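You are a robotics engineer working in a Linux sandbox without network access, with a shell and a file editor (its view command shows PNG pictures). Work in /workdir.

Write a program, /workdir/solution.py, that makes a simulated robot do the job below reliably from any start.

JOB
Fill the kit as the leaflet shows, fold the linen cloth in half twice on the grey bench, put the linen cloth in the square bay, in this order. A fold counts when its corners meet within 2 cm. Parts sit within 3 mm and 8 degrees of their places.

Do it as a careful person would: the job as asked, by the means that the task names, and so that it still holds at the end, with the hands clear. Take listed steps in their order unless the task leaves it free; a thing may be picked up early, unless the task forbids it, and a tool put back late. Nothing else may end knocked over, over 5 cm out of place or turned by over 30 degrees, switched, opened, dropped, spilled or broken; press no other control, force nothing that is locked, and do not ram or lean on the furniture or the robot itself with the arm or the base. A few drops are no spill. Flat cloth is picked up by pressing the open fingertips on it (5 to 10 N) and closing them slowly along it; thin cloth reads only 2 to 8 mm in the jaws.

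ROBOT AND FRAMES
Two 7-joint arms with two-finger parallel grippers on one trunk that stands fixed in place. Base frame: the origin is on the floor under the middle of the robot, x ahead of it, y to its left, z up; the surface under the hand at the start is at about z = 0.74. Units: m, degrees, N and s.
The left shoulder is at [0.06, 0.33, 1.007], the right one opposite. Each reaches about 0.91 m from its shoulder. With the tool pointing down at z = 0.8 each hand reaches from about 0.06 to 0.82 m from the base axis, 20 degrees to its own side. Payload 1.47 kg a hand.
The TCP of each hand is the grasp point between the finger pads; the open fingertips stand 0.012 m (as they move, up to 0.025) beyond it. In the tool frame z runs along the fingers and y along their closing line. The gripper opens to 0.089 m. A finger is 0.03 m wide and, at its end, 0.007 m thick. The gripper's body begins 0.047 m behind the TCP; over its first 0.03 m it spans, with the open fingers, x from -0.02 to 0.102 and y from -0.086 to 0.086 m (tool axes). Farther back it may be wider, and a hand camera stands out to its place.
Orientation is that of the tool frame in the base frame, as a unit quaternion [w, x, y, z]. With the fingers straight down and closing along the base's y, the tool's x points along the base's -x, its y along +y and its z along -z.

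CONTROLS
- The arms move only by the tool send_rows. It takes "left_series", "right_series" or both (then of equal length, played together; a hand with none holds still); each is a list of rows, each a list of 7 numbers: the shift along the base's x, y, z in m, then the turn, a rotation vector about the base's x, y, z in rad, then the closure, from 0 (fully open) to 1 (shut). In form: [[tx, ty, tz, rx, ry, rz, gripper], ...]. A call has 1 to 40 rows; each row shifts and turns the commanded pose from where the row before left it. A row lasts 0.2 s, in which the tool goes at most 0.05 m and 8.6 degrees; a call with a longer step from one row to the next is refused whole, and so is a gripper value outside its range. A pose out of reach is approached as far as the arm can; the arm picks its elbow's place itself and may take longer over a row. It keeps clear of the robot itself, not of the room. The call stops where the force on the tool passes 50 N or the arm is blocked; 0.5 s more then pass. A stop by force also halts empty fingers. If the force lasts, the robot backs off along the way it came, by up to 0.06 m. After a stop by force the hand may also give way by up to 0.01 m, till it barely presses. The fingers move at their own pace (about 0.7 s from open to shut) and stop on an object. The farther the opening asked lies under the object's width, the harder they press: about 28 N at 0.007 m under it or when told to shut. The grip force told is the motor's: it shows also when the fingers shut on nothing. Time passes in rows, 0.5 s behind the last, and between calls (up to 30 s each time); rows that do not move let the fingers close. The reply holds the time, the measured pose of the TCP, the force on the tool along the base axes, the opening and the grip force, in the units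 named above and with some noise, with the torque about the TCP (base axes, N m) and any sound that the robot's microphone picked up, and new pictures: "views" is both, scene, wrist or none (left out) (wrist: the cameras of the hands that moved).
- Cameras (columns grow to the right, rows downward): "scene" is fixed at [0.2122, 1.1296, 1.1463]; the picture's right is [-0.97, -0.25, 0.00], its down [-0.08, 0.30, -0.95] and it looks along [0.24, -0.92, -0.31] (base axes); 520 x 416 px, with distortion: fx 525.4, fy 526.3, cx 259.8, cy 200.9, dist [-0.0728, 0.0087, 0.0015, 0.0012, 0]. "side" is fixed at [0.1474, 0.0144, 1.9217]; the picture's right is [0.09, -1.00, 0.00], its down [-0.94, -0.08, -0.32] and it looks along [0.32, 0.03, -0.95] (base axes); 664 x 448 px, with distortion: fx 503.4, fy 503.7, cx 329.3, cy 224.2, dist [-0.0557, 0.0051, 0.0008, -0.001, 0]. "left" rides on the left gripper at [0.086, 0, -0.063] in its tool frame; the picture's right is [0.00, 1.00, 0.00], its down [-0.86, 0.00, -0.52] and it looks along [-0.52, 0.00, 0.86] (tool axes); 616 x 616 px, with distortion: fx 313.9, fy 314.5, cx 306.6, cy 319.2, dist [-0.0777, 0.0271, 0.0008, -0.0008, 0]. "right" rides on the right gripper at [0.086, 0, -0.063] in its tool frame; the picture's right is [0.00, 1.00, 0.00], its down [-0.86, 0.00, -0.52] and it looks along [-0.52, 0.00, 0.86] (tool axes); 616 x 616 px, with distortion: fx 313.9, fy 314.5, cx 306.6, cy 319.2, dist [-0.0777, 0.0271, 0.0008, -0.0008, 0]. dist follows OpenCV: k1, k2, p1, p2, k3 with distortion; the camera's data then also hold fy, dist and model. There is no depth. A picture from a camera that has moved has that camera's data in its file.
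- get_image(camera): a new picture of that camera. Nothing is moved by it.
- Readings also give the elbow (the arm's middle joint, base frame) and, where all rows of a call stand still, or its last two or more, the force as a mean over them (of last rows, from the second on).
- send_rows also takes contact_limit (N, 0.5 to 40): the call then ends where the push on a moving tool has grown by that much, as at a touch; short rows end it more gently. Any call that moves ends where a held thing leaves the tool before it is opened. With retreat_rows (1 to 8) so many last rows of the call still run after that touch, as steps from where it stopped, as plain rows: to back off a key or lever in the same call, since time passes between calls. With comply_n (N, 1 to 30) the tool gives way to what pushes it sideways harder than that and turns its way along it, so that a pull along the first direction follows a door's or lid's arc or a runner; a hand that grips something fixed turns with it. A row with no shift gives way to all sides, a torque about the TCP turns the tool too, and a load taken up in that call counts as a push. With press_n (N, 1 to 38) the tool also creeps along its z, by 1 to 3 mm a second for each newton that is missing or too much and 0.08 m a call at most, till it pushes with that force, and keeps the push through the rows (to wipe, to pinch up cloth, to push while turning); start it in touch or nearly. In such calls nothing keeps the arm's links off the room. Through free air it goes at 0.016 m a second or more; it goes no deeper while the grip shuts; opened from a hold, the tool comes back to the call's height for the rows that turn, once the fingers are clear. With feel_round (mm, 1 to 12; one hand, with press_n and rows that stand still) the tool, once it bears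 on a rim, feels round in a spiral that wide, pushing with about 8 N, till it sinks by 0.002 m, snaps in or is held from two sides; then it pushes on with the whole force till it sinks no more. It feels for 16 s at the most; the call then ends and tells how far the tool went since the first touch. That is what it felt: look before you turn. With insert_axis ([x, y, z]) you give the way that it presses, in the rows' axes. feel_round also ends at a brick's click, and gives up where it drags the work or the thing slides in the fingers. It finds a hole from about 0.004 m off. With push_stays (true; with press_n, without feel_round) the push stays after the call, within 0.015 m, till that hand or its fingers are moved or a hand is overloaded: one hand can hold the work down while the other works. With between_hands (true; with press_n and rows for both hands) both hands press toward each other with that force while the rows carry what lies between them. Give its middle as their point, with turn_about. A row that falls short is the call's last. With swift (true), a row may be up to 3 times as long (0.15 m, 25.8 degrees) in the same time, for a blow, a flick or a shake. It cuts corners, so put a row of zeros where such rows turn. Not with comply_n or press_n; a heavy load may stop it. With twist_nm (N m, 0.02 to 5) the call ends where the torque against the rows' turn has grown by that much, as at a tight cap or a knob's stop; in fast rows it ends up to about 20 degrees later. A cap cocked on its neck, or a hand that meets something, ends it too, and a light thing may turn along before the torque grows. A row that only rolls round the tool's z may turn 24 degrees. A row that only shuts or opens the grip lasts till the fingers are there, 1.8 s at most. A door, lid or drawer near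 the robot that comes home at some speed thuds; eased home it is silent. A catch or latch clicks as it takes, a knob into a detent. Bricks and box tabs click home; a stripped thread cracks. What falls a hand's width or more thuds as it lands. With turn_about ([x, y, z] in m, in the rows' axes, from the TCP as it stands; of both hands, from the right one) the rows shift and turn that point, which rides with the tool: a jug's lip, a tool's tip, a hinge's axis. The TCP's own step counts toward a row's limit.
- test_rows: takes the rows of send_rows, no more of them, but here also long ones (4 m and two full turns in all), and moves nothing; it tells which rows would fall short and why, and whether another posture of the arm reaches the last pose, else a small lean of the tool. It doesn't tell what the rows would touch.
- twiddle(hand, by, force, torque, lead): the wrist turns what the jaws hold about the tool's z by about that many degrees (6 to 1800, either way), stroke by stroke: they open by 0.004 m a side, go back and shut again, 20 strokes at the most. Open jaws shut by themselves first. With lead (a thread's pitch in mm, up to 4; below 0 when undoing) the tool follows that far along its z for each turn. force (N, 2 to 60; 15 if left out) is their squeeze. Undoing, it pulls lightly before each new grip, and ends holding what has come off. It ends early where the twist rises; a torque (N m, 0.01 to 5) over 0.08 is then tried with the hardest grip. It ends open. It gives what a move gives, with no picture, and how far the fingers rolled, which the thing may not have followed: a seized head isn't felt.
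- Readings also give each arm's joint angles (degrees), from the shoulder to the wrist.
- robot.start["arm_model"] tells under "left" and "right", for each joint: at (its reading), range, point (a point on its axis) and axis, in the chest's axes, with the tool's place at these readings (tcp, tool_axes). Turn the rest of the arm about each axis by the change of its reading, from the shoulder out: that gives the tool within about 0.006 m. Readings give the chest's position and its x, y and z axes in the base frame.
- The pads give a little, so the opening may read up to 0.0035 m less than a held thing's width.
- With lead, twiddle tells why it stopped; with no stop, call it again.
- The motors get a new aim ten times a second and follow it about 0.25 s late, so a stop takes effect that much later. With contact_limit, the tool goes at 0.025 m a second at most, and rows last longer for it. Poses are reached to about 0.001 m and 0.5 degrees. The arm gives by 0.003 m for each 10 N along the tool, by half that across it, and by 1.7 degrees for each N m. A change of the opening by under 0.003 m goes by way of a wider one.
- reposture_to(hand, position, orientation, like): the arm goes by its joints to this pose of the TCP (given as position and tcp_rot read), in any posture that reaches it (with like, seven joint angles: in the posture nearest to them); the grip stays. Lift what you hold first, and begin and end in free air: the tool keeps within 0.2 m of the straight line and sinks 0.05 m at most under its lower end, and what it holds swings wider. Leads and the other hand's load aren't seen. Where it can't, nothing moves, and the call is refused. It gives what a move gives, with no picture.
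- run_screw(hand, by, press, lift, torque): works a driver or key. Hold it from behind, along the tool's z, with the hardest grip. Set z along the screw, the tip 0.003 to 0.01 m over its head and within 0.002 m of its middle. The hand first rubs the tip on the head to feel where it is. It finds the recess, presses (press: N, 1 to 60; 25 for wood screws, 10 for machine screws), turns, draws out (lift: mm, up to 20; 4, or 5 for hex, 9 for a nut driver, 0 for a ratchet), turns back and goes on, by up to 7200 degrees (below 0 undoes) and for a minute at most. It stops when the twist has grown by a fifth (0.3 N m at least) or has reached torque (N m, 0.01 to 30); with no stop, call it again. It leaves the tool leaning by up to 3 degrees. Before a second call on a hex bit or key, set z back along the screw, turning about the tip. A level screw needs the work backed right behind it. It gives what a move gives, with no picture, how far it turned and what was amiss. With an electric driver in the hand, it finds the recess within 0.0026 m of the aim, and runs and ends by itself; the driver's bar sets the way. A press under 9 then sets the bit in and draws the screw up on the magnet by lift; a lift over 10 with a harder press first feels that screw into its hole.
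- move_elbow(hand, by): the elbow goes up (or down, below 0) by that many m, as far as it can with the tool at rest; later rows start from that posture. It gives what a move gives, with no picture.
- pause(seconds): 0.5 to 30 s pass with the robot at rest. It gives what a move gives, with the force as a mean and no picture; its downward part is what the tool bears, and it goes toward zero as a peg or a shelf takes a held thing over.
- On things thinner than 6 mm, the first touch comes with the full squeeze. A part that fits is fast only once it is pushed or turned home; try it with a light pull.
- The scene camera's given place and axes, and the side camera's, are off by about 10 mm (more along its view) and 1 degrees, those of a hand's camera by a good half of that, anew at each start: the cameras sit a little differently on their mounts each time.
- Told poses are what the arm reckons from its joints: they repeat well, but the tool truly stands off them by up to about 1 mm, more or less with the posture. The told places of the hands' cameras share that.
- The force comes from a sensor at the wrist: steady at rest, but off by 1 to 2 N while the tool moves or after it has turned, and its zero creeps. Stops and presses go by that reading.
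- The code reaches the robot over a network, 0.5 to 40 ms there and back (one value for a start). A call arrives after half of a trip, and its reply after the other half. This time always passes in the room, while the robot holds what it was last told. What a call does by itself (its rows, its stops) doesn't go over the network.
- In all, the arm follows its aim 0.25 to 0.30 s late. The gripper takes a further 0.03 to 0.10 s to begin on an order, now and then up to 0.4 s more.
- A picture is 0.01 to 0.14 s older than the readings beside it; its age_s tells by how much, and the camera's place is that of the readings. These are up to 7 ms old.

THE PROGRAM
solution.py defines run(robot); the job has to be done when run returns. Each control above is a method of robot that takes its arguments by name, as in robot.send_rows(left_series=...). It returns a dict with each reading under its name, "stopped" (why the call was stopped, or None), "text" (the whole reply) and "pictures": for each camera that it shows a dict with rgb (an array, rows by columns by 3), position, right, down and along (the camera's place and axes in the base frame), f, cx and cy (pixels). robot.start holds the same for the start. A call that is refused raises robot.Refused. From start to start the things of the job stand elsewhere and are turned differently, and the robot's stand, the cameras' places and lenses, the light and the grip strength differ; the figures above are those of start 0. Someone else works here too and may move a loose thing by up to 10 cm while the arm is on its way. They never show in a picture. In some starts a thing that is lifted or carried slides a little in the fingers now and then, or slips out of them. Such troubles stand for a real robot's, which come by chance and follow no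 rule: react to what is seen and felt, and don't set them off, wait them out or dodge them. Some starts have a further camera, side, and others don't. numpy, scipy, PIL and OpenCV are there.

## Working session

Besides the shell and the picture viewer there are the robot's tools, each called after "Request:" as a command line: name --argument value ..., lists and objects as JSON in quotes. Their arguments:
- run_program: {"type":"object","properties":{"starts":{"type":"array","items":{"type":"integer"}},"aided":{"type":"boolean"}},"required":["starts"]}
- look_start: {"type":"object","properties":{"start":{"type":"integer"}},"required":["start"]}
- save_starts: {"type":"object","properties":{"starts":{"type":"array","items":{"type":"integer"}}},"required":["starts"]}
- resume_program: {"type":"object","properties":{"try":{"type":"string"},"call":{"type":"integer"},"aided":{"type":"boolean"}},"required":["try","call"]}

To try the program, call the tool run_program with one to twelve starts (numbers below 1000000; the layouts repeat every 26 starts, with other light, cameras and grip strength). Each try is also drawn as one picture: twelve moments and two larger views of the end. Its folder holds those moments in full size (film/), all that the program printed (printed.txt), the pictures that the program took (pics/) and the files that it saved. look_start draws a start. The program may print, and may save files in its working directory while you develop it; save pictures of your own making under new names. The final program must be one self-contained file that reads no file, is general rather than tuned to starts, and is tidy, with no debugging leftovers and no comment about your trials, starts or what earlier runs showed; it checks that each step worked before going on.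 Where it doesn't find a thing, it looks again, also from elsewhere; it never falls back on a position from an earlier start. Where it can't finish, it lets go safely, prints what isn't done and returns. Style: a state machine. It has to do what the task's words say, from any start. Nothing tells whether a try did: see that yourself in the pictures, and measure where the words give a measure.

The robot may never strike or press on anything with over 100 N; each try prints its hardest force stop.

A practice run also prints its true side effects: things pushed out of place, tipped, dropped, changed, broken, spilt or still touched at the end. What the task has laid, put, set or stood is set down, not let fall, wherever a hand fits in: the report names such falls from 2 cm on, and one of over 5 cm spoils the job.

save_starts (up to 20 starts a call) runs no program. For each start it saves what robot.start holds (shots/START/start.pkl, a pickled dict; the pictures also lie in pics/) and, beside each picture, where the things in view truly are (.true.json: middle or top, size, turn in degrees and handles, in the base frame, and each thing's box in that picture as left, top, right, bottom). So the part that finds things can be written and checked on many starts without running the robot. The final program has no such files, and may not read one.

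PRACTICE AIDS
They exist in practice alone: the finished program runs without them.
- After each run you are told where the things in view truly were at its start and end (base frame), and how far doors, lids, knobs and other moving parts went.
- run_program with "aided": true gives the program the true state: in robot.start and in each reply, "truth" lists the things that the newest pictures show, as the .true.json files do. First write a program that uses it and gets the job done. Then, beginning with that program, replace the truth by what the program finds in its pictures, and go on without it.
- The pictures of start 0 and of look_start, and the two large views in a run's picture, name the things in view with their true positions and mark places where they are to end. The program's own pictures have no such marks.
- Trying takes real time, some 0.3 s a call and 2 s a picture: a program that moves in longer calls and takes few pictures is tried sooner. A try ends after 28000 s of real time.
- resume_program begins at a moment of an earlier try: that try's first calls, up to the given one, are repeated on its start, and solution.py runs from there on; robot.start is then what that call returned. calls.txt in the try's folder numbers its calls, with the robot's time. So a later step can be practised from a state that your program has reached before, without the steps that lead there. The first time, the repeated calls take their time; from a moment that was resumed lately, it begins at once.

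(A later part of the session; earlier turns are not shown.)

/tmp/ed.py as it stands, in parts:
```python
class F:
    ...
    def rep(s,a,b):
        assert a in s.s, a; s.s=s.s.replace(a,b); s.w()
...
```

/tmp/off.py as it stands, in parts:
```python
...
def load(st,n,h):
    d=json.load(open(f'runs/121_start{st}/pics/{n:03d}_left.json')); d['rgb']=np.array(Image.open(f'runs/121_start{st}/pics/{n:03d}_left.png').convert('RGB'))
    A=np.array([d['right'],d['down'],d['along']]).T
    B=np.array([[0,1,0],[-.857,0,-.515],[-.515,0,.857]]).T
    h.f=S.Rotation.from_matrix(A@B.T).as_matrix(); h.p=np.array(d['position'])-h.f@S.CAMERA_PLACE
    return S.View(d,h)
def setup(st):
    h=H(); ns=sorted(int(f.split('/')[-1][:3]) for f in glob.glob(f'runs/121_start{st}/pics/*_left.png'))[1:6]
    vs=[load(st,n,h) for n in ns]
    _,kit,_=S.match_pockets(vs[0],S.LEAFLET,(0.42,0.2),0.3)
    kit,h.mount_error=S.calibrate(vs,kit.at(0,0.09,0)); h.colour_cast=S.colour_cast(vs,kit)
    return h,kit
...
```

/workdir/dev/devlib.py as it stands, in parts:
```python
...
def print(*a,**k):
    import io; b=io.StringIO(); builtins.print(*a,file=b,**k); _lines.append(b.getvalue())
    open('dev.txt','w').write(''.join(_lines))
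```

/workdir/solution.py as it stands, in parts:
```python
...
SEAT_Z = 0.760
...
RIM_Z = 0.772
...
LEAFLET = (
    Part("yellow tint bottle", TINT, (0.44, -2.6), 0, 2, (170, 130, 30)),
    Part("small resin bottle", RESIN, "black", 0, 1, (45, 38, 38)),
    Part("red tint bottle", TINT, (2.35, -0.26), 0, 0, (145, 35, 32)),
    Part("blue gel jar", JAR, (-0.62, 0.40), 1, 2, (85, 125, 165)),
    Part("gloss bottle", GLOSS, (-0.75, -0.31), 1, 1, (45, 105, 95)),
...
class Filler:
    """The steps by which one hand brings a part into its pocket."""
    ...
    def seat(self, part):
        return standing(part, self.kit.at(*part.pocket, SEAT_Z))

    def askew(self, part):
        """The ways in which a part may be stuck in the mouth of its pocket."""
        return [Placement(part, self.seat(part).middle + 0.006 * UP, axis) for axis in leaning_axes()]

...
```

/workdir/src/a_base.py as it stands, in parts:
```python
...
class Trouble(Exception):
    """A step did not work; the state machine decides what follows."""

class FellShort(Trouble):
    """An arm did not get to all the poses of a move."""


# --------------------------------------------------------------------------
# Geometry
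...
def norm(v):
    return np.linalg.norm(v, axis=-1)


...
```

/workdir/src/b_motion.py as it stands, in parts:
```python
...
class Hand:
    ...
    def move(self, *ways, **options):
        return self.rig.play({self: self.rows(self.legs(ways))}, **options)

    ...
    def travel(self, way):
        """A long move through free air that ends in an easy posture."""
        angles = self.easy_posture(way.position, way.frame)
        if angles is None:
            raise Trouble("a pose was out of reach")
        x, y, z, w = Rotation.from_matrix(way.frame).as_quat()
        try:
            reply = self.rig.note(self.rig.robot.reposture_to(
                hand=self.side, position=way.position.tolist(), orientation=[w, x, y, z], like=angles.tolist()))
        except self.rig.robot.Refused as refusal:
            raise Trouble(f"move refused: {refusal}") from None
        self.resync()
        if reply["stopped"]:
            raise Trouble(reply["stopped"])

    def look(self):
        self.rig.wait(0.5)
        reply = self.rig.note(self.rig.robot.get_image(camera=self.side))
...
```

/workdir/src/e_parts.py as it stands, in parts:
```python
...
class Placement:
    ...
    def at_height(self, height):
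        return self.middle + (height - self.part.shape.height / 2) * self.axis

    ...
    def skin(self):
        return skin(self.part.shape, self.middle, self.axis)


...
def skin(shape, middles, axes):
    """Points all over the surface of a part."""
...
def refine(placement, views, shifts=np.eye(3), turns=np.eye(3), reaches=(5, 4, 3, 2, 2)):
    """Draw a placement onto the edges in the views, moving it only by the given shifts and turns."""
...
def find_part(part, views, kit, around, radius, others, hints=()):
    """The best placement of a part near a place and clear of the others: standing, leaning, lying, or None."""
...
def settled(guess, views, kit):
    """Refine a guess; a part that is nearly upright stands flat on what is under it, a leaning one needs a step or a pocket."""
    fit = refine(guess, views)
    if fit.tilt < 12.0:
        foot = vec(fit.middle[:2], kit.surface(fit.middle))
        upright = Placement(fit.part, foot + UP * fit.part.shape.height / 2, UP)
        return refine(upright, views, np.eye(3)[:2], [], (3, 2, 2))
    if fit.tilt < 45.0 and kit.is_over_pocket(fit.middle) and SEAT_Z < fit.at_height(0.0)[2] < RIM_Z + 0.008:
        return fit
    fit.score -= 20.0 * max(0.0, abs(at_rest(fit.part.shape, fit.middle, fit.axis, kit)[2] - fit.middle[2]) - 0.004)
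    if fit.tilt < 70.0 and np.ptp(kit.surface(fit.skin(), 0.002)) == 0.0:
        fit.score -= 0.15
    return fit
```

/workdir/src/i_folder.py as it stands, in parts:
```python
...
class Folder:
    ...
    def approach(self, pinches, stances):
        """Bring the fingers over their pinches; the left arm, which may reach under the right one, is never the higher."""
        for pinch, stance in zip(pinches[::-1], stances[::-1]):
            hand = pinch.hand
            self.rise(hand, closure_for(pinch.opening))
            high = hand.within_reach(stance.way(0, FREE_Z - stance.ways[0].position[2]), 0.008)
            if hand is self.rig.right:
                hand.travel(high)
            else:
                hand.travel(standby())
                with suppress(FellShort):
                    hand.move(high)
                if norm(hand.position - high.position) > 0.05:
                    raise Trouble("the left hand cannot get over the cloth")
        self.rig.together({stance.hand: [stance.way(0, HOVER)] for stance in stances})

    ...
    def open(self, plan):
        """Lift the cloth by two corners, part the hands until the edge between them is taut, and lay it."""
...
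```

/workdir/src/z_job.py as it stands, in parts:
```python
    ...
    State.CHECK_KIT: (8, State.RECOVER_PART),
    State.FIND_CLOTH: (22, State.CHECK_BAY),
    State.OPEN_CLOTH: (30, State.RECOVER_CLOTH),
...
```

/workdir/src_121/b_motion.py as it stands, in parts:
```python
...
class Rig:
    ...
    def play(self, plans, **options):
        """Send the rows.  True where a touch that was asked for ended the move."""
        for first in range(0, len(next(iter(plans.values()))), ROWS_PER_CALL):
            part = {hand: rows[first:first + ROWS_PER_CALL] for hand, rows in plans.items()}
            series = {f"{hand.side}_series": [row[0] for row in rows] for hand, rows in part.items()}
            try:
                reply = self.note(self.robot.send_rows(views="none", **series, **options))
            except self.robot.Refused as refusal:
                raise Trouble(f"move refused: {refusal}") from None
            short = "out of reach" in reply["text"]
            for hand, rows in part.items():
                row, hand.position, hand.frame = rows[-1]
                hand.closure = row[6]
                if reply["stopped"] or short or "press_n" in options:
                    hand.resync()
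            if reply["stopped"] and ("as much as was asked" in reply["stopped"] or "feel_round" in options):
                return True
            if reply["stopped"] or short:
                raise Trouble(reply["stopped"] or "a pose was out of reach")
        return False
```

Request:
run_program --starts '[98,89,91,92,93,96,97]' --aided true

```text
start 98: the program ran to its end; ended at 68 s after 33 calls; force stops 0; side effects: none; picture: runs/123_start98/film.png
truly, at the start (base frame, m): green gel jar middle [0.672, 0.328, 0.766], turned -170.0 degrees; blue gel jar middle [0.75, 0.467, 0.766], turned 137.0 degrees; pink gel jar middle [0.525, 0.335, 0.766], turned -100.0 degrees; purple gel jar middle [0.399, 0.236, 0.76], turned -97.0 degrees; beige gel jar middle [0.662, 0.504, 0.754], turned -92.0 degrees; ring mould middle [0.519, 0.455, 0.763], turned 24.0 degrees; mixing beaker middle [0.54, 0.516, 0.76], turned 86.0 degrees; gloss bottle middle [0.605, 0.498, 0.779], turned -93.0 degrees; yellow tint bottle middle [0.422, 0.393, 0.787], turned 67.0 degrees; red tint bottle middle [0.555, 0.393, 0.787], turned 137.0 degrees; small resin bottle middle [0.616, 0.298, 0.799], turned 125.0 degrees; linen cloth middle [0.539, -0.259, 0.757], its own corners [[0.555, -0.372, 0.741], [0.56, -0.269, 0.741], [0.524, -0.175, 0.741], [0.425, -0.219, 0.741]], 27% lying open; grey bench top [0.785, 0.205, 0.74], turned -90.0 degrees; square bay top [0.562, -0.006, 0.757], turned -90.0 degrees; kit board middle [0.68, 0.175, 0.75], turned -90.0 degrees; class kit middle [0.562, 0.077, 0.762], turned -90.0 degrees
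truly, at the end (base frame, m): green gel jar middle [0.672, 0.328, 0.766], turned -170.0 degrees; blue gel jar middle [0.75, 0.467, 0.766], turned 137.0 degrees; pink gel jar middle [0.525, 0.335, 0.766], turned -100.0 degrees; purple gel jar middle [0.399, 0.236, 0.76], turned -97.0 degrees; beige gel jar middle [0.662, 0.504, 0.754], turned -92.0 degrees; ring mould middle [0.519, 0.455, 0.763], turned 24.0 degrees; mixing beaker middle [0.54, 0.516, 0.76], turned 86.0 degrees; gloss bottle middle [0.605, 0.498, 0.779], turned -93.0 degrees; yellow tint bottle middle [0.422, 0.393, 0.787], turned 67.0 degrees; red tint bottle middle [0.555, 0.393, 0.787], turned 137.0 degrees; small resin bottle middle [0.616, 0.298, 0.799], turned 125.0 degrees; linen cloth middle [0.539, -0.259, 0.757], its own corners [[0.555, -0.372, 0.741], [0.56, -0.269, 0.741], [0.524, -0.175, 0.741], [0.425, -0.219, 0.741]], 27% lying open; grey bench top [0.785, 0.205, 0.74], turned -90.0 degrees; square bay top [0.562, -0.006, 0.757], turned -90.0 degrees
TEXT t: 18.9
left_position: [0.4777, -0.271, 0.942]
left_tcp_rot: [0.082, 0.924, -0.235, 0.291]
left_contact_force: [-5.7, 2.1, -1.8]
left_wrist_torque: [-0.36, -0.74, 0.1]
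left_opening: 0.0348
left_gripper_force: 0.1
left_joint angles: [33.4, 39.2, 34.0, 83.4, -57.6, 42.1, 64.3]
left_elbow: [0.2261, 0.1851, 1.207]
left hand out of reach, approached as far as the arm can: row 13 (row 13: the arm would meet the other arm; short by 0.012 m and 1.0 degrees)
right_position: [0.7401, -0.3592, 0.92]
right_
approach the left hand cannot get over the cloth
[array([-0.021,  0.086,  0.093]), array([-0.   , -0.001,  0.075])] [ 33.4  39.2  34.   83.4 -57.6  42.1  64.3] [  7.9  49.5 -20.6  54.   16.   78.7  -9.1] [0.2261 0.1851 1.207 ] [ 0.315  -0.3139  1.16  ]
approach ok
[array([0., 0., 0.]), array([0., 0., 0.])] [ 47.   36.4   3.9 101.3 -67.5   1.4  65.4] [ -0.3   5.2  -3.3 132.7   0.7  42.4  71. ] [0.205  0.1701 1.212 ] [ 0.1389 -0.3329  1.2941]
approach ok
[array([0., 0., 0.]), array([0., 0., 0.])] [ 23.5  58.5  24.8  63.4 -16.9  33.1 -11.5] [  8.   52.5 -18.4  60.8  15.6  69.   80.5] [0.303  0.1998 1.1191] [ 0.3229 -0.31    1.1459]

start 89: the program crashed; ended at 172 s after 97 calls; force stops 0; side effects: none; picture: runs/123_start89/film.png
truly, at the start (base frame, m): green gel jar middle [0.58, 0.537, 0.754], turned 94.0 degrees; blue gel jar middle [0.595, 0.446, 0.766], turned 179.0 degrees; pink gel jar middle [0.39, 0.429, 0.766], turned -44.0 degrees; purple gel jar middle [0.479, 0.292, 0.766], turned -175.0 degrees; beige gel jar middle [0.349, 0.235, 0.76], turned 9.0 degrees; ring mould middle [0.412, 0.515, 0.751], turned 104.0 degrees; mixing beaker middle [0.72, 0.426, 0.772], turned -88.0 degrees; gloss bottle middle [0.558, 0.289, 0.791], turned -106.0 degrees; yellow tint bottle middle [0.591, 0.363, 0.787], turned 20.0 degrees; red tint bottle middle [0.472, 0.343, 0.787], turned 118.0 degrees; small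 resin bottle middle [0.527, 0.454, 0.799], turned 102.0 degrees; linen cloth middle [0.525, -0.306, 0.76], its own corners [[0.609, -0.394, 0.741], [0.548, -0.317, 0.741], [0.476, -0.241, 0.741], [0.417, -0.346, 0.741]], 24% lying open; grey bench top [0.735, 0.205, 0.74], turned -90.0 degrees; square bay top [0.512, -0.006, 0.757], turned -90.0 degrees; class kit middle [0.512, 0.077, 0.762], turned -90.0 degrees; kit board middle [0.63, 0.175, 0.75], turned -90.0 degrees
truly, at the end (base frame, m): green gel jar middle [0.58, 0.537, 0.754], turned 94.0 degrees; blue gel jar middle [0.595, 0.446, 0.766], turned 179.0 degrees; pink gel jar middle [0.39, 0.429, 0.766], turned -44.0 degrees; purple gel jar middle [0.479, 0.292, 0.766], turned -175.0 degrees; beige gel jar middle [0.486, 0.169, 0.774], turned 26.0 degrees; ring mould middle [0.412, 0.515, 0.751], turned 104.0 degrees; mixing beaker middle [0.72, 0.426, 0.772], turned -88.0 degrees; gloss bottle middle [0.558, 0.289, 0.791], turned -106.0 degrees; yellow tint bottle middle [0.591, 0.363, 0.787], turned 20.0 degrees; red tint bottle middle [0.472, 0.343, 0.787], turned 118.0 degrees; small resin bottle middle [0.527, 0.454, 0.799], turned 102.0 degrees; linen cloth middle [0.525, -0.306, 0.76], its own corners [[0.609, -0.394, 0.741], [0.548, -0.317, 0.741], [0.476, -0.241, 0.741], [0.417, -0.346, 0.741]], 24% lying open; grey bench top [0.735, 0.205, 0.74], turned -90.0 degrees; square bay top [0.512, -0.005, 0.757], turned -90.0 degrees; class kit middle [0.512, 0.078, 0.762], turned -90.0 degrees; kit board middle [0.63, 0.175, 0.75], turned -90.0 degrees
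next None
next None
next (array([-0.1615,  0.1585,  0.7604]), 26, 0.79)
seat False 2 [(array([-0.0019, -0.0002, -0.0002]), 10, 0.37), (array([0.0003, 0.005 , 0.0076]), 25, 0.4)] [[0.349, 0.235, 0.76]]
PUT_PART: dropped
next None
seat False 3 [(array([-0.0028,  0.0002, -0.0037]), 30, 0.53), (array([ 0.0033, -0.0025,  0.0053]), 24, 0.53)] [[0.488, 0.167, 0.78]]
next (array([-0.0246,  0.0884,  0.7799]), 27, 0.56)
seat False 2 [(array([ 0.0016, -0.0004, -0.0015]), 18, 0.57), (array([ 0.003 , -0.0018,  0.005 ]), 25, 0.7)] [[0.488, 0.167, 0.78]]
seat True 3 [(array([ 0.0015,  0.0007, -0.0002]), 2, 0.56), (array([-0.003 ,  0.002 ,  0.0037]), 27, 0.44)] [[0.486, 0.169, 0.774]]
Traceback (most recent call last):
  File "solution.py", line 2644, in run
    raise SystemError("test only")
SystemError: test only

start 91: the program crashed; ended at 193 s after 105 calls; force stops 0; side effects: none; picture: runs/123_start91/film.png
truly, at the start (base frame, m): green gel jar middle [0.377, 0.491, 0.766], turned 99.0 degrees; blue gel jar middle [0.403, 0.395, 0.766], turned -75.0 degrees; pink gel jar middle [0.655, 0.421, 0.766], turned 144.0 degrees; purple gel jar middle [0.451, 0.529, 0.766], turned -170.0 degrees; beige gel jar middle [0.587, 0.594, 0.754], turned 71.0 degrees; ring mould middle [0.476, 0.405, 0.763], turned -90.0 degrees; mixing beaker middle [0.492, 0.609, 0.76], turned 0.0 degrees; gloss bottle middle [0.528, 0.446, 0.791], turned -163.0 degrees; yellow tint bottle middle [0.508, 0.55, 0.787], turned -113.0 degrees; red tint bottle middle [0.655, 0.531, 0.787], turned -177.0 degrees; small resin bottle middle [0.721, 0.568, 0.799], turned 125.0 degrees; linen cloth middle [0.491, -0.214, 0.755], its own corners [[0.57, -0.287, 0.741], [0.511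, -0.222, 0.741], [0.418, -0.149, 0.741], [0.382, -0.254, 0.741]], 27% lying open; grey bench top [0.735, 0.305, 0.74], turned -90.0 degrees; square bay top [0.512, 0.094, 0.757], turned -90.0 degrees; class kit middle [0.512, 0.177, 0.762], turned -90.0 degrees; kit board middle [0.63, 0.275, 0.75], turned -90.0 degrees
truly, at the end (base frame, m): green gel jar middle [0.377, 0.491, 0.766], turned 98.0 degrees; blue gel jar middle [0.403, 0.395, 0.766], turned -75.0 degrees; pink gel jar middle [0.655, 0.421, 0.766], turned 144.0 degrees; purple gel jar middle [0.451, 0.529, 0.766], turned -170.0 degrees; beige gel jar middle [0.484, 0.266, 0.782], turned -6.0 degrees; ring mould middle [0.476, 0.405, 0.763], turned -90.0 degrees; mixing beaker middle [0.492, 0.609, 0.76], turned 0.0 degrees; gloss bottle middle [0.528, 0.446, 0.791], turned -163.0 degrees; yellow tint bottle middle [0.508, 0.55, 0.787], turned -113.0 degrees; red tint bottle middle [0.655, 0.531, 0.787], turned -177.0 degrees; small resin bottle middle [0.721, 0.568, 0.799], turned 125.0 degrees; linen cloth middle [0.491, -0.214, 0.755], its own corners [[0.57, -0.287, 0.741], [0.511, -0.222, 0.741], [0.418, -0.149, 0.741], [0.382, -0.254, 0.741]], 27% lying open; grey bench top [0.735, 0.305, 0.74], turned -90.0 degrees; square bay top [0.512, 0.094, 0.757], turned -90.0 degrees; class kit middle [0.512, 0.177, 0.762], turned -90.0 degrees; kit board middle [0.63, 0.275, 0.75], turned -90.0 degrees
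next None
next None
next (array([0.0754, 0.4165, 0.7545]), 0, 0.81)
PUT_PART: stopped in row 20 (left hand): the held thing left the tool; the commanded pose is now the measured one
next None
seat False 3 [(array([-0.0001,  0.0001, -0.0166]), 2, 0.68), (array([0.0033, 0.0005, 0.0092]), 38, 0.43)] [[0.512, 0.299, 0.786]]
next (array([-1.000e-04,  1.219e-01,  7.865e-01]), 0, 0.57)
seat False 2 [(array([-0.001 , -0.0008, -0.0044]), 12, 0.48), (array([-0.0002, -0.0005, -0.0008]), 14, 0.47)] [[0.512, 0.299, 0.786]]
PUT_PART: dropped
next None
seat False 3 [(array([-0.0023, -0.0025, -0.0067]), 18, 0.46), (array([-0.0017, -0.0049,  0.0021]), 18, 0.53)] [[0.484, 0.266, 0.782]]
next (array([-0.0809,  0.1426,  0.7846]), 86, np.float64(0.53))
seat False 2 [(array([ 0.0007,  0.0012, -0.0037]), 9, 0.32), (array([-0.0008, -0.004 ,  0.002 ]), 22, 0.59)] [[0.484, 0.266, 0.782]]
PICK_PART: the beige gel jar has moved
next (array([-0.0285,  0.0861,  0.7768]), 19, 0.59)
seat False 2 [(array([-0.0021,  0.0004, -0.0072]), 10, 0.48), (array([-0.0038, -0.0007,  0.0016]), 34, 0.67)] [[0.484, 0.266, 0.782]]
PICK_PART: the fingers missed the beige gel jar
Traceback (most recent call last):
  File "solution.py", line 2644, in run
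    raise SystemError("test only")
SystemError: test only

start 92: the program crashed; ended at 153 s after 81 calls; force stops 0; side effects: none; picture: runs/123_start92/film.png
truly, at the start (base frame, m): green gel jar middle [0.531, 0.543, 0.754], turned -54.0 degrees; blue gel jar middle [0.389, 0.517, 0.754], turned 92.0 degrees; pink gel jar middle [0.334, 0.497, 0.754], turned 137.0 degrees; purple gel jar middle [0.462, 0.513, 0.754], turned 108.0 degrees; beige gel jar middle [0.363, 0.364, 0.766], turned 149.0 degrees; ring mould middle [0.426, 0.305, 0.763], turned -90.0 degrees; mixing beaker middle [0.581, 0.514, 0.757], turned -175.0 degrees; gloss bottle middle [0.614, 0.402, 0.791], turned 150.0 degrees; yellow tint bottle middle [0.574, 0.328, 0.787], turned 153.0 degrees; red tint bottle middle [0.41, 0.432, 0.787], turned 145.0 degrees; small resin bottle middle [0.333, 0.308, 0.799], turned 41.0 degrees; linen cloth middle [0.489, -0.232, 0.756], its own corners [[0.504, -0.355, 0.741], [0.498, -0.263, 0.741], [0.471, -0.141, 0.741], [0.374, -0.204, 0.741]], 28% lying open; grey bench top [0.685, 0.205, 0.74], turned -90.0 degrees; square bay top [0.462, -0.006, 0.757], turned -90.0 degrees; class kit middle [0.462, 0.077, 0.762], turned -90.0 degrees; folded green t-shirt middle [0.449, 0.857, 0.771], turned -89.0 degrees
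truly, at the end (base frame, m): green gel jar middle [0.531, 0.543, 0.754], turned -54.0 degrees; blue gel jar middle [0.389, 0.517, 0.754], turned 92.0 degrees; pink gel jar middle [0.334, 0.497, 0.754], turned 137.0 degrees; purple gel jar middle [0.462, 0.513, 0.754], turned 108.0 degrees; beige gel jar middle [0.434, 0.17, 0.78], turned 41.0 degrees; ring mould middle [0.426, 0.305, 0.763], turned -90.0 degrees; mixing beaker middle [0.581, 0.514, 0.757], turned -175.0 degrees; gloss bottle middle [0.614, 0.402, 0.791], turned 150.0 degrees; yellow tint bottle middle [0.574, 0.328, 0.787], turned 153.0 degrees; red tint bottle middle [0.41, 0.432, 0.787], turned 145.0 degrees; small resin bottle middle [0.333, 0.308, 0.799], turned 41.0 degrees; linen cloth middle [0.489, -0.232, 0.756], its own corners [[0.504, -0.355, 0.741], [0.498, -0.263, 0.741], [0.471, -0.141, 0.741], [0.374, -0.204, 0.741]], 28% lying open; grey bench top [0.685, 0.205, 0.74], turned -90.0 degrees; square bay top [0.462, -0.006, 0.757], turned -90.0 degrees; class kit middle [0.462, 0.077, 0.762], turned -90.0 degrees; kit board middle [0.58, 0.175, 0.75], turned -90.0 degrees
next None
next (array([-0.0987,  0.2864,  0.7665]), 0, 0.79)
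PUT_PART: dropped
next None
seat False 3 [(array([-0.0085,  0.001 , -0.0067]), 21, 0.44), (array([-0.0025,  0.0004, -0.0012]), 34, 0.52)] [[0.433, 0.168, 0.782]]
next (array([-0.0295,  0.091 ,  0.7752]), 35, 0.53)
seat False 2 [(array([-0.0038, -0.0004, -0.0016]), 16, 0.45), (array([-0.0012,  0.    ,  0.0027]), 37, 0.63)] [[0.433, 0.168, 0.782]]
seat False 3 [(array([-0.0025,  0.0021,  0.0024]), 2, 0.48), (array([-0.0008,  0.0021,  0.0049]), 22, 0.57)] [[0.434, 0.17, 0.78]]
Traceback (most recent call last):
  File "solution.py", line 2644, in run
    raise SystemError("test only")
SystemError: test only

start 93: the program crashed; ended at 197 s after 112 calls; force stops 0; side effects: none; picture: runs/123_start93/film.png
truly, at the start (base frame, m): green gel jar middle [0.457, 0.369, 0.766], turned 36.0 degrees; blue gel jar middle [0.266, 0.376, 0.766], turned -168.0 degrees; pink gel jar middle [0.268, 0.298, 0.766], turned 46.0 degrees; purple gel jar middle [0.442, 0.492, 0.754], turned -120.0 degrees; beige gel jar middle [0.5, 0.291, 0.766], turned -173.0 degrees; ring mould middle [0.37, 0.331, 0.763], turned 134.0 degrees; mixing beaker middle [0.273, 0.52, 0.76], turned 79.0 degrees; gloss bottle middle [0.561, 0.404, 0.791], turned 178.0 degrees; yellow tint bottle middle [0.373, 0.394, 0.787], turned -156.0 degrees; red tint bottle middle [0.537, 0.35, 0.787], turned 104.0 degrees; small resin bottle middle [0.373, 0.534, 0.787], turned -148.0 degrees; linen cloth middle [0.49, -0.328, 0.759], its own corners [[0.599, -0.369, 0.741], [0.516, -0.328, 0.741], [0.429, -0.272, 0.741], [0.405, -0.408, 0.741]], 24% lying open; grey bench top [0.635, 0.205, 0.74], turned -90.0 degrees; square bay top [0.412, -0.006, 0.757], turned -90.0 degrees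; class kit middle [0.412, 0.077, 0.762], turned -90.0 degrees; kit board middle [0.53, 0.175, 0.75], turned -90.0 degrees
truly, at the end (base frame, m): green gel jar middle [0.457, 0.369, 0.766], turned 36.0 degrees; blue gel jar middle [0.266, 0.376, 0.766], turned -168.0 degrees; pink gel jar middle [0.268, 0.298, 0.766], turned 46.0 degrees; purple gel jar middle [0.442, 0.492, 0.754], turned -120.0 degrees; beige gel jar middle [0.383, 0.165, 0.781], turned 167.0 degrees; ring mould middle [0.37, 0.331, 0.763], turned 134.0 degrees; mixing beaker middle [0.273, 0.52, 0.76], turned 79.0 degrees; gloss bottle middle [0.561, 0.404, 0.791], turned 178.0 degrees; yellow tint bottle middle [0.373, 0.394, 0.787], turned -156.0 degrees; red tint bottle middle [0.537, 0.35, 0.787], turned 104.0 degrees; small resin bottle middle [0.373, 0.534, 0.787], turned -148.0 degrees; linen cloth middle [0.49, -0.328, 0.759], its own corners [[0.599, -0.369, 0.741], [0.516, -0.328, 0.741], [0.429, -0.272, 0.741], [0.405, -0.408, 0.741]], 24% lying open; grey bench top [0.635, 0.205, 0.74], turned -90.0 degrees; square bay top [0.412, -0.006, 0.757], turned -90.0 degrees; class kit middle [0.412, 0.077, 0.762], turned -90.0 degrees; kit board middle [0.53, 0.175, 0.75], turned -90.0 degrees
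next None
next None
next (array([0.0872, 0.2137, 0.7665]), 0, 0.82)
PUT_PART: dropped
next None
seat False 3 [(array([-0.0039, -0.    , -0.0062]), 17, 0.5), (array([-0.0049, -0.0016,  0.0019]), 22, 0.55)] [[0.382, 0.166, 0.781]]
next (array([-0.0313,  0.0866,  0.7761]), 15, 0.53)
seat False 2 [(array([-0.0031,  0.0016, -0.0066]), 18, 0.49), (array([-0.0054, -0.0005,  0.0016]), 25, 0.66)] [[0.382, 0.166, 0.781]]
PICK_PART: the fingers missed the beige gel jar
next (array([-0.0323,  0.0905,  0.7762]), 27, 0.68)
seat False 2 [(array([-0.0015,  0.0005, -0.0073]), 4, 0.45), (array([-0.0045, -0.0022,  0.001 ]), 21, 0.61)] [[0.383, 0.166, 0.781]]
PICK_PART: the fingers missed the beige gel jar
next (array([-0.0315,  0.0898,  0.7756]), 28, 0.67)
seat False 2 [(array([-0.001 ,  0.0007, -0.0061]), 11, 0.45), (array([-0.0042, -0.0022,  0.0013]), 21, 0.6)] [[0.383, 0.166, 0.781]]
PICK_PART: the blue gel jar has moved
next (array([-0.0311,  0.0897,  0.7758]), 27, 0.67)
seat False 2 [(array([-0.0006,  0.0007, -0.0061]), 10, 0.46), (array([-0.0042, -0.0013,  0.0014]), 24, 0.63)] [[0.383, 0.166, 0.781]]
PICK_PART: the fingers missed the beige gel jar
Traceback (most recent call last):
  File "solution.py", line 2644, in run
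    raise SystemError("test only")
SystemError: test only

start 96: the program crashed; ended at 217 s after 116 calls; force stops 0; side effects: none; picture: runs/123_start96/film.png
truly, at the start (base frame, m): green gel jar middle [0.528, 0.274, 0.766], turned -82.0 degrees; blue gel jar middle [0.445, 0.272, 0.766], turned 6.0 degrees; pink gel jar middle [0.491, 0.33, 0.766], turned 161.0 degrees; purple gel jar middle [0.335, 0.348, 0.766], turned 80.0 degrees; beige gel jar middle [0.598, 0.322, 0.766], turned -144.0 degrees; ring mould middle [0.371, 0.461, 0.751], turned 51.0 degrees; mixing beaker middle [0.414, 0.39, 0.772], turned -159.0 degrees; gloss bottle middle [0.477, 0.451, 0.779], turned -96.0 degrees; yellow tint bottle middle [0.547, 0.485, 0.775], turned -54.0 degrees; red tint bottle middle [0.64, 0.386, 0.787], turned -134.0 degrees; small resin bottle middle [0.572, 0.475, 0.754], turned -180.0 degrees; linen cloth middle [0.557, -0.356, 0.76], its own corners [[0.606, -0.461, 0.741], [0.576, -0.372, 0.741], [0.549, -0.287, 0.741], [0.446, -0.321, 0.742]], 25% lying open; grey bench top [0.685, 0.155, 0.74], turned -90.0 degrees; square bay top [0.462, -0.056, 0.757], turned -90.0 degrees; class kit middle [0.462, 0.027, 0.762], turned -90.0 degrees; kit board middle [0.58, 0.125, 0.75], turned -90.0 degrees
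truly, at the end (base frame, m): green gel jar middle [0.528, 0.274, 0.766], turned -82.0 degrees; blue gel jar middle [0.445, 0.272, 0.766], turned 6.0 degrees; pink gel jar middle [0.491, 0.33, 0.766], turned 161.0 degrees; purple gel jar middle [0.335, 0.348, 0.766], turned 80.0 degrees; beige gel jar middle [0.435, 0.115, 0.781], turned 159.0 degrees; ring mould middle [0.371, 0.461, 0.751], turned 51.0 degrees; mixing beaker middle [0.414, 0.39, 0.772], turned -159.0 degrees; gloss bottle middle [0.477, 0.451, 0.779], turned -96.0 degrees; yellow tint bottle middle [0.547, 0.485, 0.775], turned -54.0 degrees; red tint bottle middle [0.64, 0.386, 0.787], turned -134.0 degrees; small resin bottle middle [0.572, 0.475, 0.754], turned -180.0 degrees; linen cloth middle [0.557, -0.356, 0.76], its own corners [[0.606, -0.461, 0.741], [0.576, -0.372, 0.741], [0.549, -0.287, 0.741], [0.446, -0.321, 0.742]], 25% lying open; square bay top [0.462, -0.056, 0.757], turned -90.0 degrees; class kit middle [0.462, 0.027, 0.762], turned -90.0 degrees; kit board middle [0.58, 0.125, 0.75], turned -90.0 degrees; class kit leaflet middle [0.744, 0.125, 0.885], turned -90.0 degrees
next None
next (array([0.1358, 0.2944, 0.7665]), 0, 0.82)
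PUT_PART: dropped
next None
seat False 3 [(array([-0.0006,  0.0003, -0.0029]), 11, 0.45), (array([ 0.0011, -0.0057,  0.0019]), 27, 0.6)] [[0.436, 0.115, 0.782]]
next (array([-0.0257,  0.0848,  0.7766]), 27, 0.6)
seat False 2 [(array([ 0.0009, -0.0008,  0.0001]), 8, 0.46), (array([0.0008, 0.0014, 0.0073]), 37, 0.57)] [[0.436, 0.115, 0.782]]
PICK_PART: the fingers missed the beige gel jar
next (array([-0.0255,  0.0847,  0.7771]), 26, 0.68)
seat False 2 [(array([ 0.0005, -0.0003, -0.0005]), 9, 0.48), (array([0.001 , 0.0014, 0.0077]), 38, 0.57)] [[0.436, 0.116, 0.782]]
PICK_PART: stopped in row 4 (left hand): the held thing left the tool; the commanded pose is now the measured one
next None
seat False 3 [(array([-0.    , -0.0043,  0.0017]), 11, 0.37), (array([ 0.0009, -0.0061,  0.0024]), 19, 0.58)] [[0.436, 0.115, 0.782]]
next (array([-0.0268,  0.0842,  0.7774]), 20, 0.59)
seat False 2 [(array([ 0.0001, -0.0011, -0.0008]), 13, 0.46), (array([-0.0001, -0.003 ,  0.0013]), 27, 0.67)] [[0.436, 0.115, 0.782]]
PICK_PART: the fingers missed the beige gel jar
next (array([-0.0284,  0.0846,  0.7779]), 27, 0.7)
seat False 2 [(array([-0.0013, -0.0007, -0.0029]), 12, 0.46), (array([-0.0006, -0.0041,  0.001 ]), 22, 0.71)] [[0.435, 0.115, 0.781]]
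PICK_PART: the fingers missed the beige gel jar
Traceback (most recent call last):
  File "solution.py", line 2644, in run
    raise SystemError("test only")
SystemError: test only

start 97: the program crashed; ended at 173 s after 95 calls; force stops 0; side effects: none; picture: runs/123_start97/film.png
truly, at the start (base frame, m): green gel jar middle [0.402, 0.555, 0.754], turned 152.0 degrees; blue gel jar middle [0.528, 0.492, 0.766], turned 110.0 degrees; pink gel jar middle [0.611, 0.482, 0.766], turned 110.0 degrees; purple gel jar middle [0.323, 0.558, 0.754], turned -89.0 degrees; beige gel jar middle [0.559, 0.363, 0.766], turned -114.0 degrees; ring mould middle [0.426, 0.355, 0.763], turned -90.0 degrees; mixing beaker middle [0.495, 0.589, 0.76], turned -149.0 degrees; gloss bottle middle [0.663, 0.535, 0.779], turned -26.0 degrees; yellow tint bottle middle [0.487, 0.426, 0.787], turned 61.0 degrees; red tint bottle middle [0.351, 0.485, 0.787], turned 43.0 degrees; small resin bottle middle [0.463, 0.491, 0.799], turned 134.0 degrees; linen cloth middle [0.459, -0.203, 0.756], its own corners [[0.546, -0.279, 0.741], [0.48, -0.217, 0.741], [0.375, -0.135, 0.741], [0.344, -0.221, 0.742]], 28% lying open; grey bench top [0.685, 0.255, 0.74], turned -90.0 degrees; square bay top [0.462, 0.044, 0.757], turned -90.0 degrees; class kit middle [0.462, 0.127, 0.762], turned -90.0 degrees; kit board middle [0.58, 0.225, 0.75], turned -90.0 degrees
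truly, at the end (base frame, m): green gel jar middle [0.402, 0.555, 0.754], turned 152.0 degrees; blue gel jar middle [0.528, 0.492, 0.766], turned 110.0 degrees; pink gel jar middle [0.611, 0.482, 0.766], turned 110.0 degrees; purple gel jar middle [0.323, 0.558, 0.754], turned -89.0 degrees; beige gel jar middle [0.435, 0.219, 0.774], turned -177.0 degrees; ring mould middle [0.426, 0.355, 0.763], turned -90.0 degrees; mixing beaker middle [0.495, 0.589, 0.76], turned -149.0 degrees; gloss bottle middle [0.663, 0.535, 0.779], turned -26.0 degrees; yellow tint bottle middle [0.487, 0.426, 0.787], turned 61.0 degrees; red tint bottle middle [0.351, 0.485, 0.787], turned 43.0 degrees; small resin bottle middle [0.463, 0.491, 0.799], turned 134.0 degrees; linen cloth middle [0.459, -0.203, 0.756], its own corners [[0.546, -0.279, 0.741], [0.48, -0.217, 0.741], [0.375, -0.135, 0.741], [0.344, -0.221, 0.742]], 28% lying open; grey bench top [0.685, 0.255, 0.74], turned -90.0 degrees; square bay top [0.462, 0.045, 0.757], turned -90.0 degrees; class kit middle [0.462, 0.128, 0.762], turned -90.0 degrees; kit board middle [0.58, 0.225, 0.75], turned -90.0 degrees
next None
next (array([0.0965, 0.2357, 0.7665]), 0, 0.81)
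PUT_PART: dropped
next None
seat False 3 [(array([-0.0037,  0.0005, -0.0046]), 7, 0.44), (array([-0.0027, -0.0015,  0.0009]), 23, 0.51)] [[0.433, 0.217, 0.782]]
next (array([-0.0328,  0.0894,  0.7783]), 22, 0.52)
seat False 2 [(array([-0.0021, -0.0014, -0.004 ]), 21, 0.5), (array([ 0.0012, -0.0013,  0.0064]), 26, 0.49)] [[0.433, 0.217, 0.782]]
INSPECT_PART: the beige gel jar is not where it was
next None
seat False 3 [(array([-0.0028,  0.0003, -0.0046]), 10, 0.44), (array([-0.0028, -0.0012,  0.0007]), 22, 0.51)] [[0.433, 0.217, 0.782]]
next (array([-0.0309,  0.0882,  0.7805]), 31, 0.54)
seat False 2 [(array([-0.0023, -0.001 , -0.0036]), 22, 0.49), (array([ 0.0013, -0.001 ,  0.0066]), 26, 0.5)] [[0.433, 0.217, 0.782]]
seat True 3 [(array([ 0.0005,  0.001 , -0.0002]), 2, 0.57), (array([0.0006, 0.0043, 0.0023]), 2, 0.46)] [[0.435, 0.219, 0.774]]
Traceback (most recent call last):
  File "solution.py", line 2644, in run
    raise SystemError("test only")
SystemError: test only
```

```bash
cd /workdir; cp cand.py solution.py
```

```text
(no output)
```

```bash
cd /workdir; PYTHONPATH=/tmp python3 - <<'E'
from ed import F
f=F('a_base.py')
f.rep('''

class FellShort(Trouble):
    """An arm did not get to all the poses of a move."""
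''','')
f=F('b_motion.py')
f.rep('''            if reply["stopped"]:
                raise Trouble(reply["stopped"])
            if short:
                raise FellShort("a pose was out of reach")
''','''            if reply["stopped"] or short:
                raise Trouble(reply["stopped"] or "a pose was out of reach")
''')
f=F('i_folder.py')
f.rep('''                with suppress(FellShort):
                    hand.move(high)
                if norm(hand.position - high.position) > 0.05:
                    raise Trouble("the left hand cannot get over the cloth")
''','''                hand.move(high)
''')
f=F('e_parts.py')
f.rep('''SEAT_Z < fit.at_height(0.0)[2] < RIM_Z + 0.008:
        return fit
''','''SEAT_Z < fit.at_height(0.0)[2] < RIM_Z + 0.008:
        for _ in range(3):
            fit.middle[2] += max(0.0, SEAT_Z - fit.skin()[:, 2].min())
            fit = refine(fit, views, np.eye(3)[:2], reaches=(4, 2))
        return fit
''')
f=F('z_job.py')
f.rep("State.FIND_CLOTH: (22,","State.FIND_CLOTH: (17,")
E
cat src/*.py > solution.py; cat > /tmp/tl.py <<'E'
exec(open('/tmp/off.py').read().replace('121_','123_'))
for st in map(int,sys.argv[1:]):
    h,kit=setup(st); part=S.LEAFLET[7]; sc=type('Sc',(),{})(); sc.kit=kit; sc.placements={}; F=S.Filler(h,sc)
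    ns=sorted(int(f.split('/')[-1][:3]) for f in glob.glob(f'runs/123_start{st}/pics/*_left.png'))
    for pair in (ns[-3:-1],ns[-6:-4]):
        vs=[load(st,n,h) for n in pair]
        p=S.find_part(part,vs,kit,F.seat(part).middle,0.02,[],F.askew(part))
        print(st,p and (p.middle.round(4),p.axis.round(2),round(p.tilt),round(p.score,2)),flush=True)
E
(OMP_NUM_THREADS=1 timeout 20 python3 /tmp/tl.py 93 91 > /tmp/oa 2>&1 & OMP_NUM_THREADS=1 timeout 20 python3 /tmp/tl.py 96 > /tmp/ob 2>&1; wait); cat /tmp/oa /tmp/ob; diff final_122.py solution.py
```

```text
93 (array([0.3838, 0.1656, 0.7811]), array([-0.36, -0.51,  0.78]), 38, 0.72)
93 (array([0.3836, 0.1655, 0.7812]), array([-0.36, -0.51,  0.78]), 39, 0.71)
91 (array([0.483 , 0.2656, 0.7814]), array([-0.25, -0.71,  0.66]), 49, 0.72)
91 (array([0.4832, 0.2625, 0.7797]), array([-0.32, -0.29,  0.9 ]), 26, 0.56)
96 (array([0.4328, 0.1152, 0.7807]), array([ 0.36, -0.44,  0.82]), 35, 0.69)
96 (array([0.432 , 0.1139, 0.7809]), array([ 0.43, -0.4 ,  0.81]), 36, 0.65)
950a951,953
>         for _ in range(3):
>             fit.middle[2] += max(0.0, SEAT_Z - fit.skin()[:, 2].min())
>             fit = refine(fit, views, np.eye(3)[:2], reaches=(4, 2))
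1141c1144
<         self.seated, self.lost_at, self.slipped = set(), None, None
---
>         self.seated, self.lost_at, self.slipped = set(), None, set()
1146a1150,1153
>     def askew(self, part):
>         """The ways in which a part may be stuck in the mouth of its pocket."""
>         return [Placement(part, self.seat(part).middle + 0.006 * UP, axis) for axis in leaning_axes()]
> 
1182,1183c1189,1190
<         if self.slipped and self.slipped not in known and self.kit.surface(around) == RIM_Z:
<             self.search_pocket(self.slipped, views)
---
>         for part in self.slipped - set(known) if self.kit.surface(around) == RIM_Z else ():
>             self.search_pocket(part, views)
1192c1199
<         known, middle = self.scene.placements, self.seat(part).middle + 0.006 * UP
---
>         known = self.scene.placements
1194,1195c1201
<             hints = [Placement(part, middle, axis) for axis in leaning_axes()]
<             placement = find_part(part, views, self.kit, middle, 0.04, known.values(), hints)
---
>             placement = find_part(part, views, self.kit, self.seat(part).middle, 0.04, known.values(), self.askew(part))
1203a1210,1211
>         if part in self.slipped and len(views) > 1:
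>             seen = max(seen, *(refine(guess, views) for guess in self.askew(part.sunk)), key=lambda fit: fit.score)
1216c1224,1225
<             placement = find_part(part, views, self.kit, before.middle, 0.05, known.values(), [replace(before, part=part)])
---
>             hints = [replace(before, part=part), *(self.askew(part) if self.kit.is_over_pocket(before.middle) else ())]
>             placement = find_part(part, views, self.kit, before.middle, 0.05, known.values(), hints)
1401c1410
<     def __init__(self, kit, shown, cloth, blue):
---
>     def __init__(self, kit, shown, cloth, blue, least_area=0.004):
1408c1417
<         if self.area < 0.004:
---
>         if self.area < least_area:
1436c1445
<         return cls(kit, shown, cv2.fillConvexPoly(np.zeros_like(blue), cv2.convexHull(cv2.findNonZero(blue)), 1), blue)
---
>         return cls(kit, shown, cv2.fillConvexPoly(np.zeros_like(blue), cv2.convexHull(cv2.findNonZero(blue)), 1), blue, 0.0004)
1898a1908
>         self.left_missed = len(plan.takes) > 1
1899a1910
>         self.left_missed = False
2124,2125c2135,2137
<         return (np.all(abs(places - BAY_MIDDLE) < BAY_X[1] + 0.016) and -0.04 < np.ptp(places[:, 1]) - CLOTH_SIDE / 2 < 0.012
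<                 and packet.blue.any(1).sum() * CELL < 0.075)
---
>         straight = (-0.04 < np.ptp(places[:, along]) - CLOTH_SIDE / 2 < 0.012 and packet.blue.any(along).sum() * CELL < 0.075
>                     for along in (0, 1))
>         return np.all(abs(places - BAY_MIDDLE) < BAY_X[1] + 0.016) and any(straight)
2343c2355
<     State.FIND_CLOTH: (22, State.CHECK_BAY),
---
>     State.FIND_CLOTH: (17, State.CHECK_BAY),
2441c2453,2454
<             filler.grip, filler.slipped, filler.lost_at = None, self.part, filler.hand.position
---
>             filler.grip, filler.lost_at = None, filler.hand.position
>             filler.slipped.add(self.part)
2486c2499
<                 self.openings, self.draws = self.openings + 1, 0
---
>                 self.openings += 1
2487a2501
>                 self.draws = 0
```

```bash
cd /workdir; sed -i 's/if fit.tilt < 45.0 and kit.is_over_pocket/if fit.tilt < 55.0 and kit.is_over_pocket/' src/e_parts.py; sed -i 's/State.FIND_CLOTH: (17,/State.FIND_CLOTH: (16,/' src/z_job.py; cat src/*.py > solution.py; python3 -c "import solution"; grep -c FellShort solution.py; grep -n "tilt < 55\|FIND_CLOTH: (" solution.py; tail -3 solution.py; cp solution.py final_124.py
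```

```text
0
950:    if fit.tilt < 55.0 and kit.is_over_pocket(fit.middle) and SEAT_Z < fit.at_height(0.0)[2] < RIM_Z + 0.008:
2355:    State.FIND_CLOTH: (16, State.CHECK_BAY),

def run(robot):
    Job(robot).run()
```

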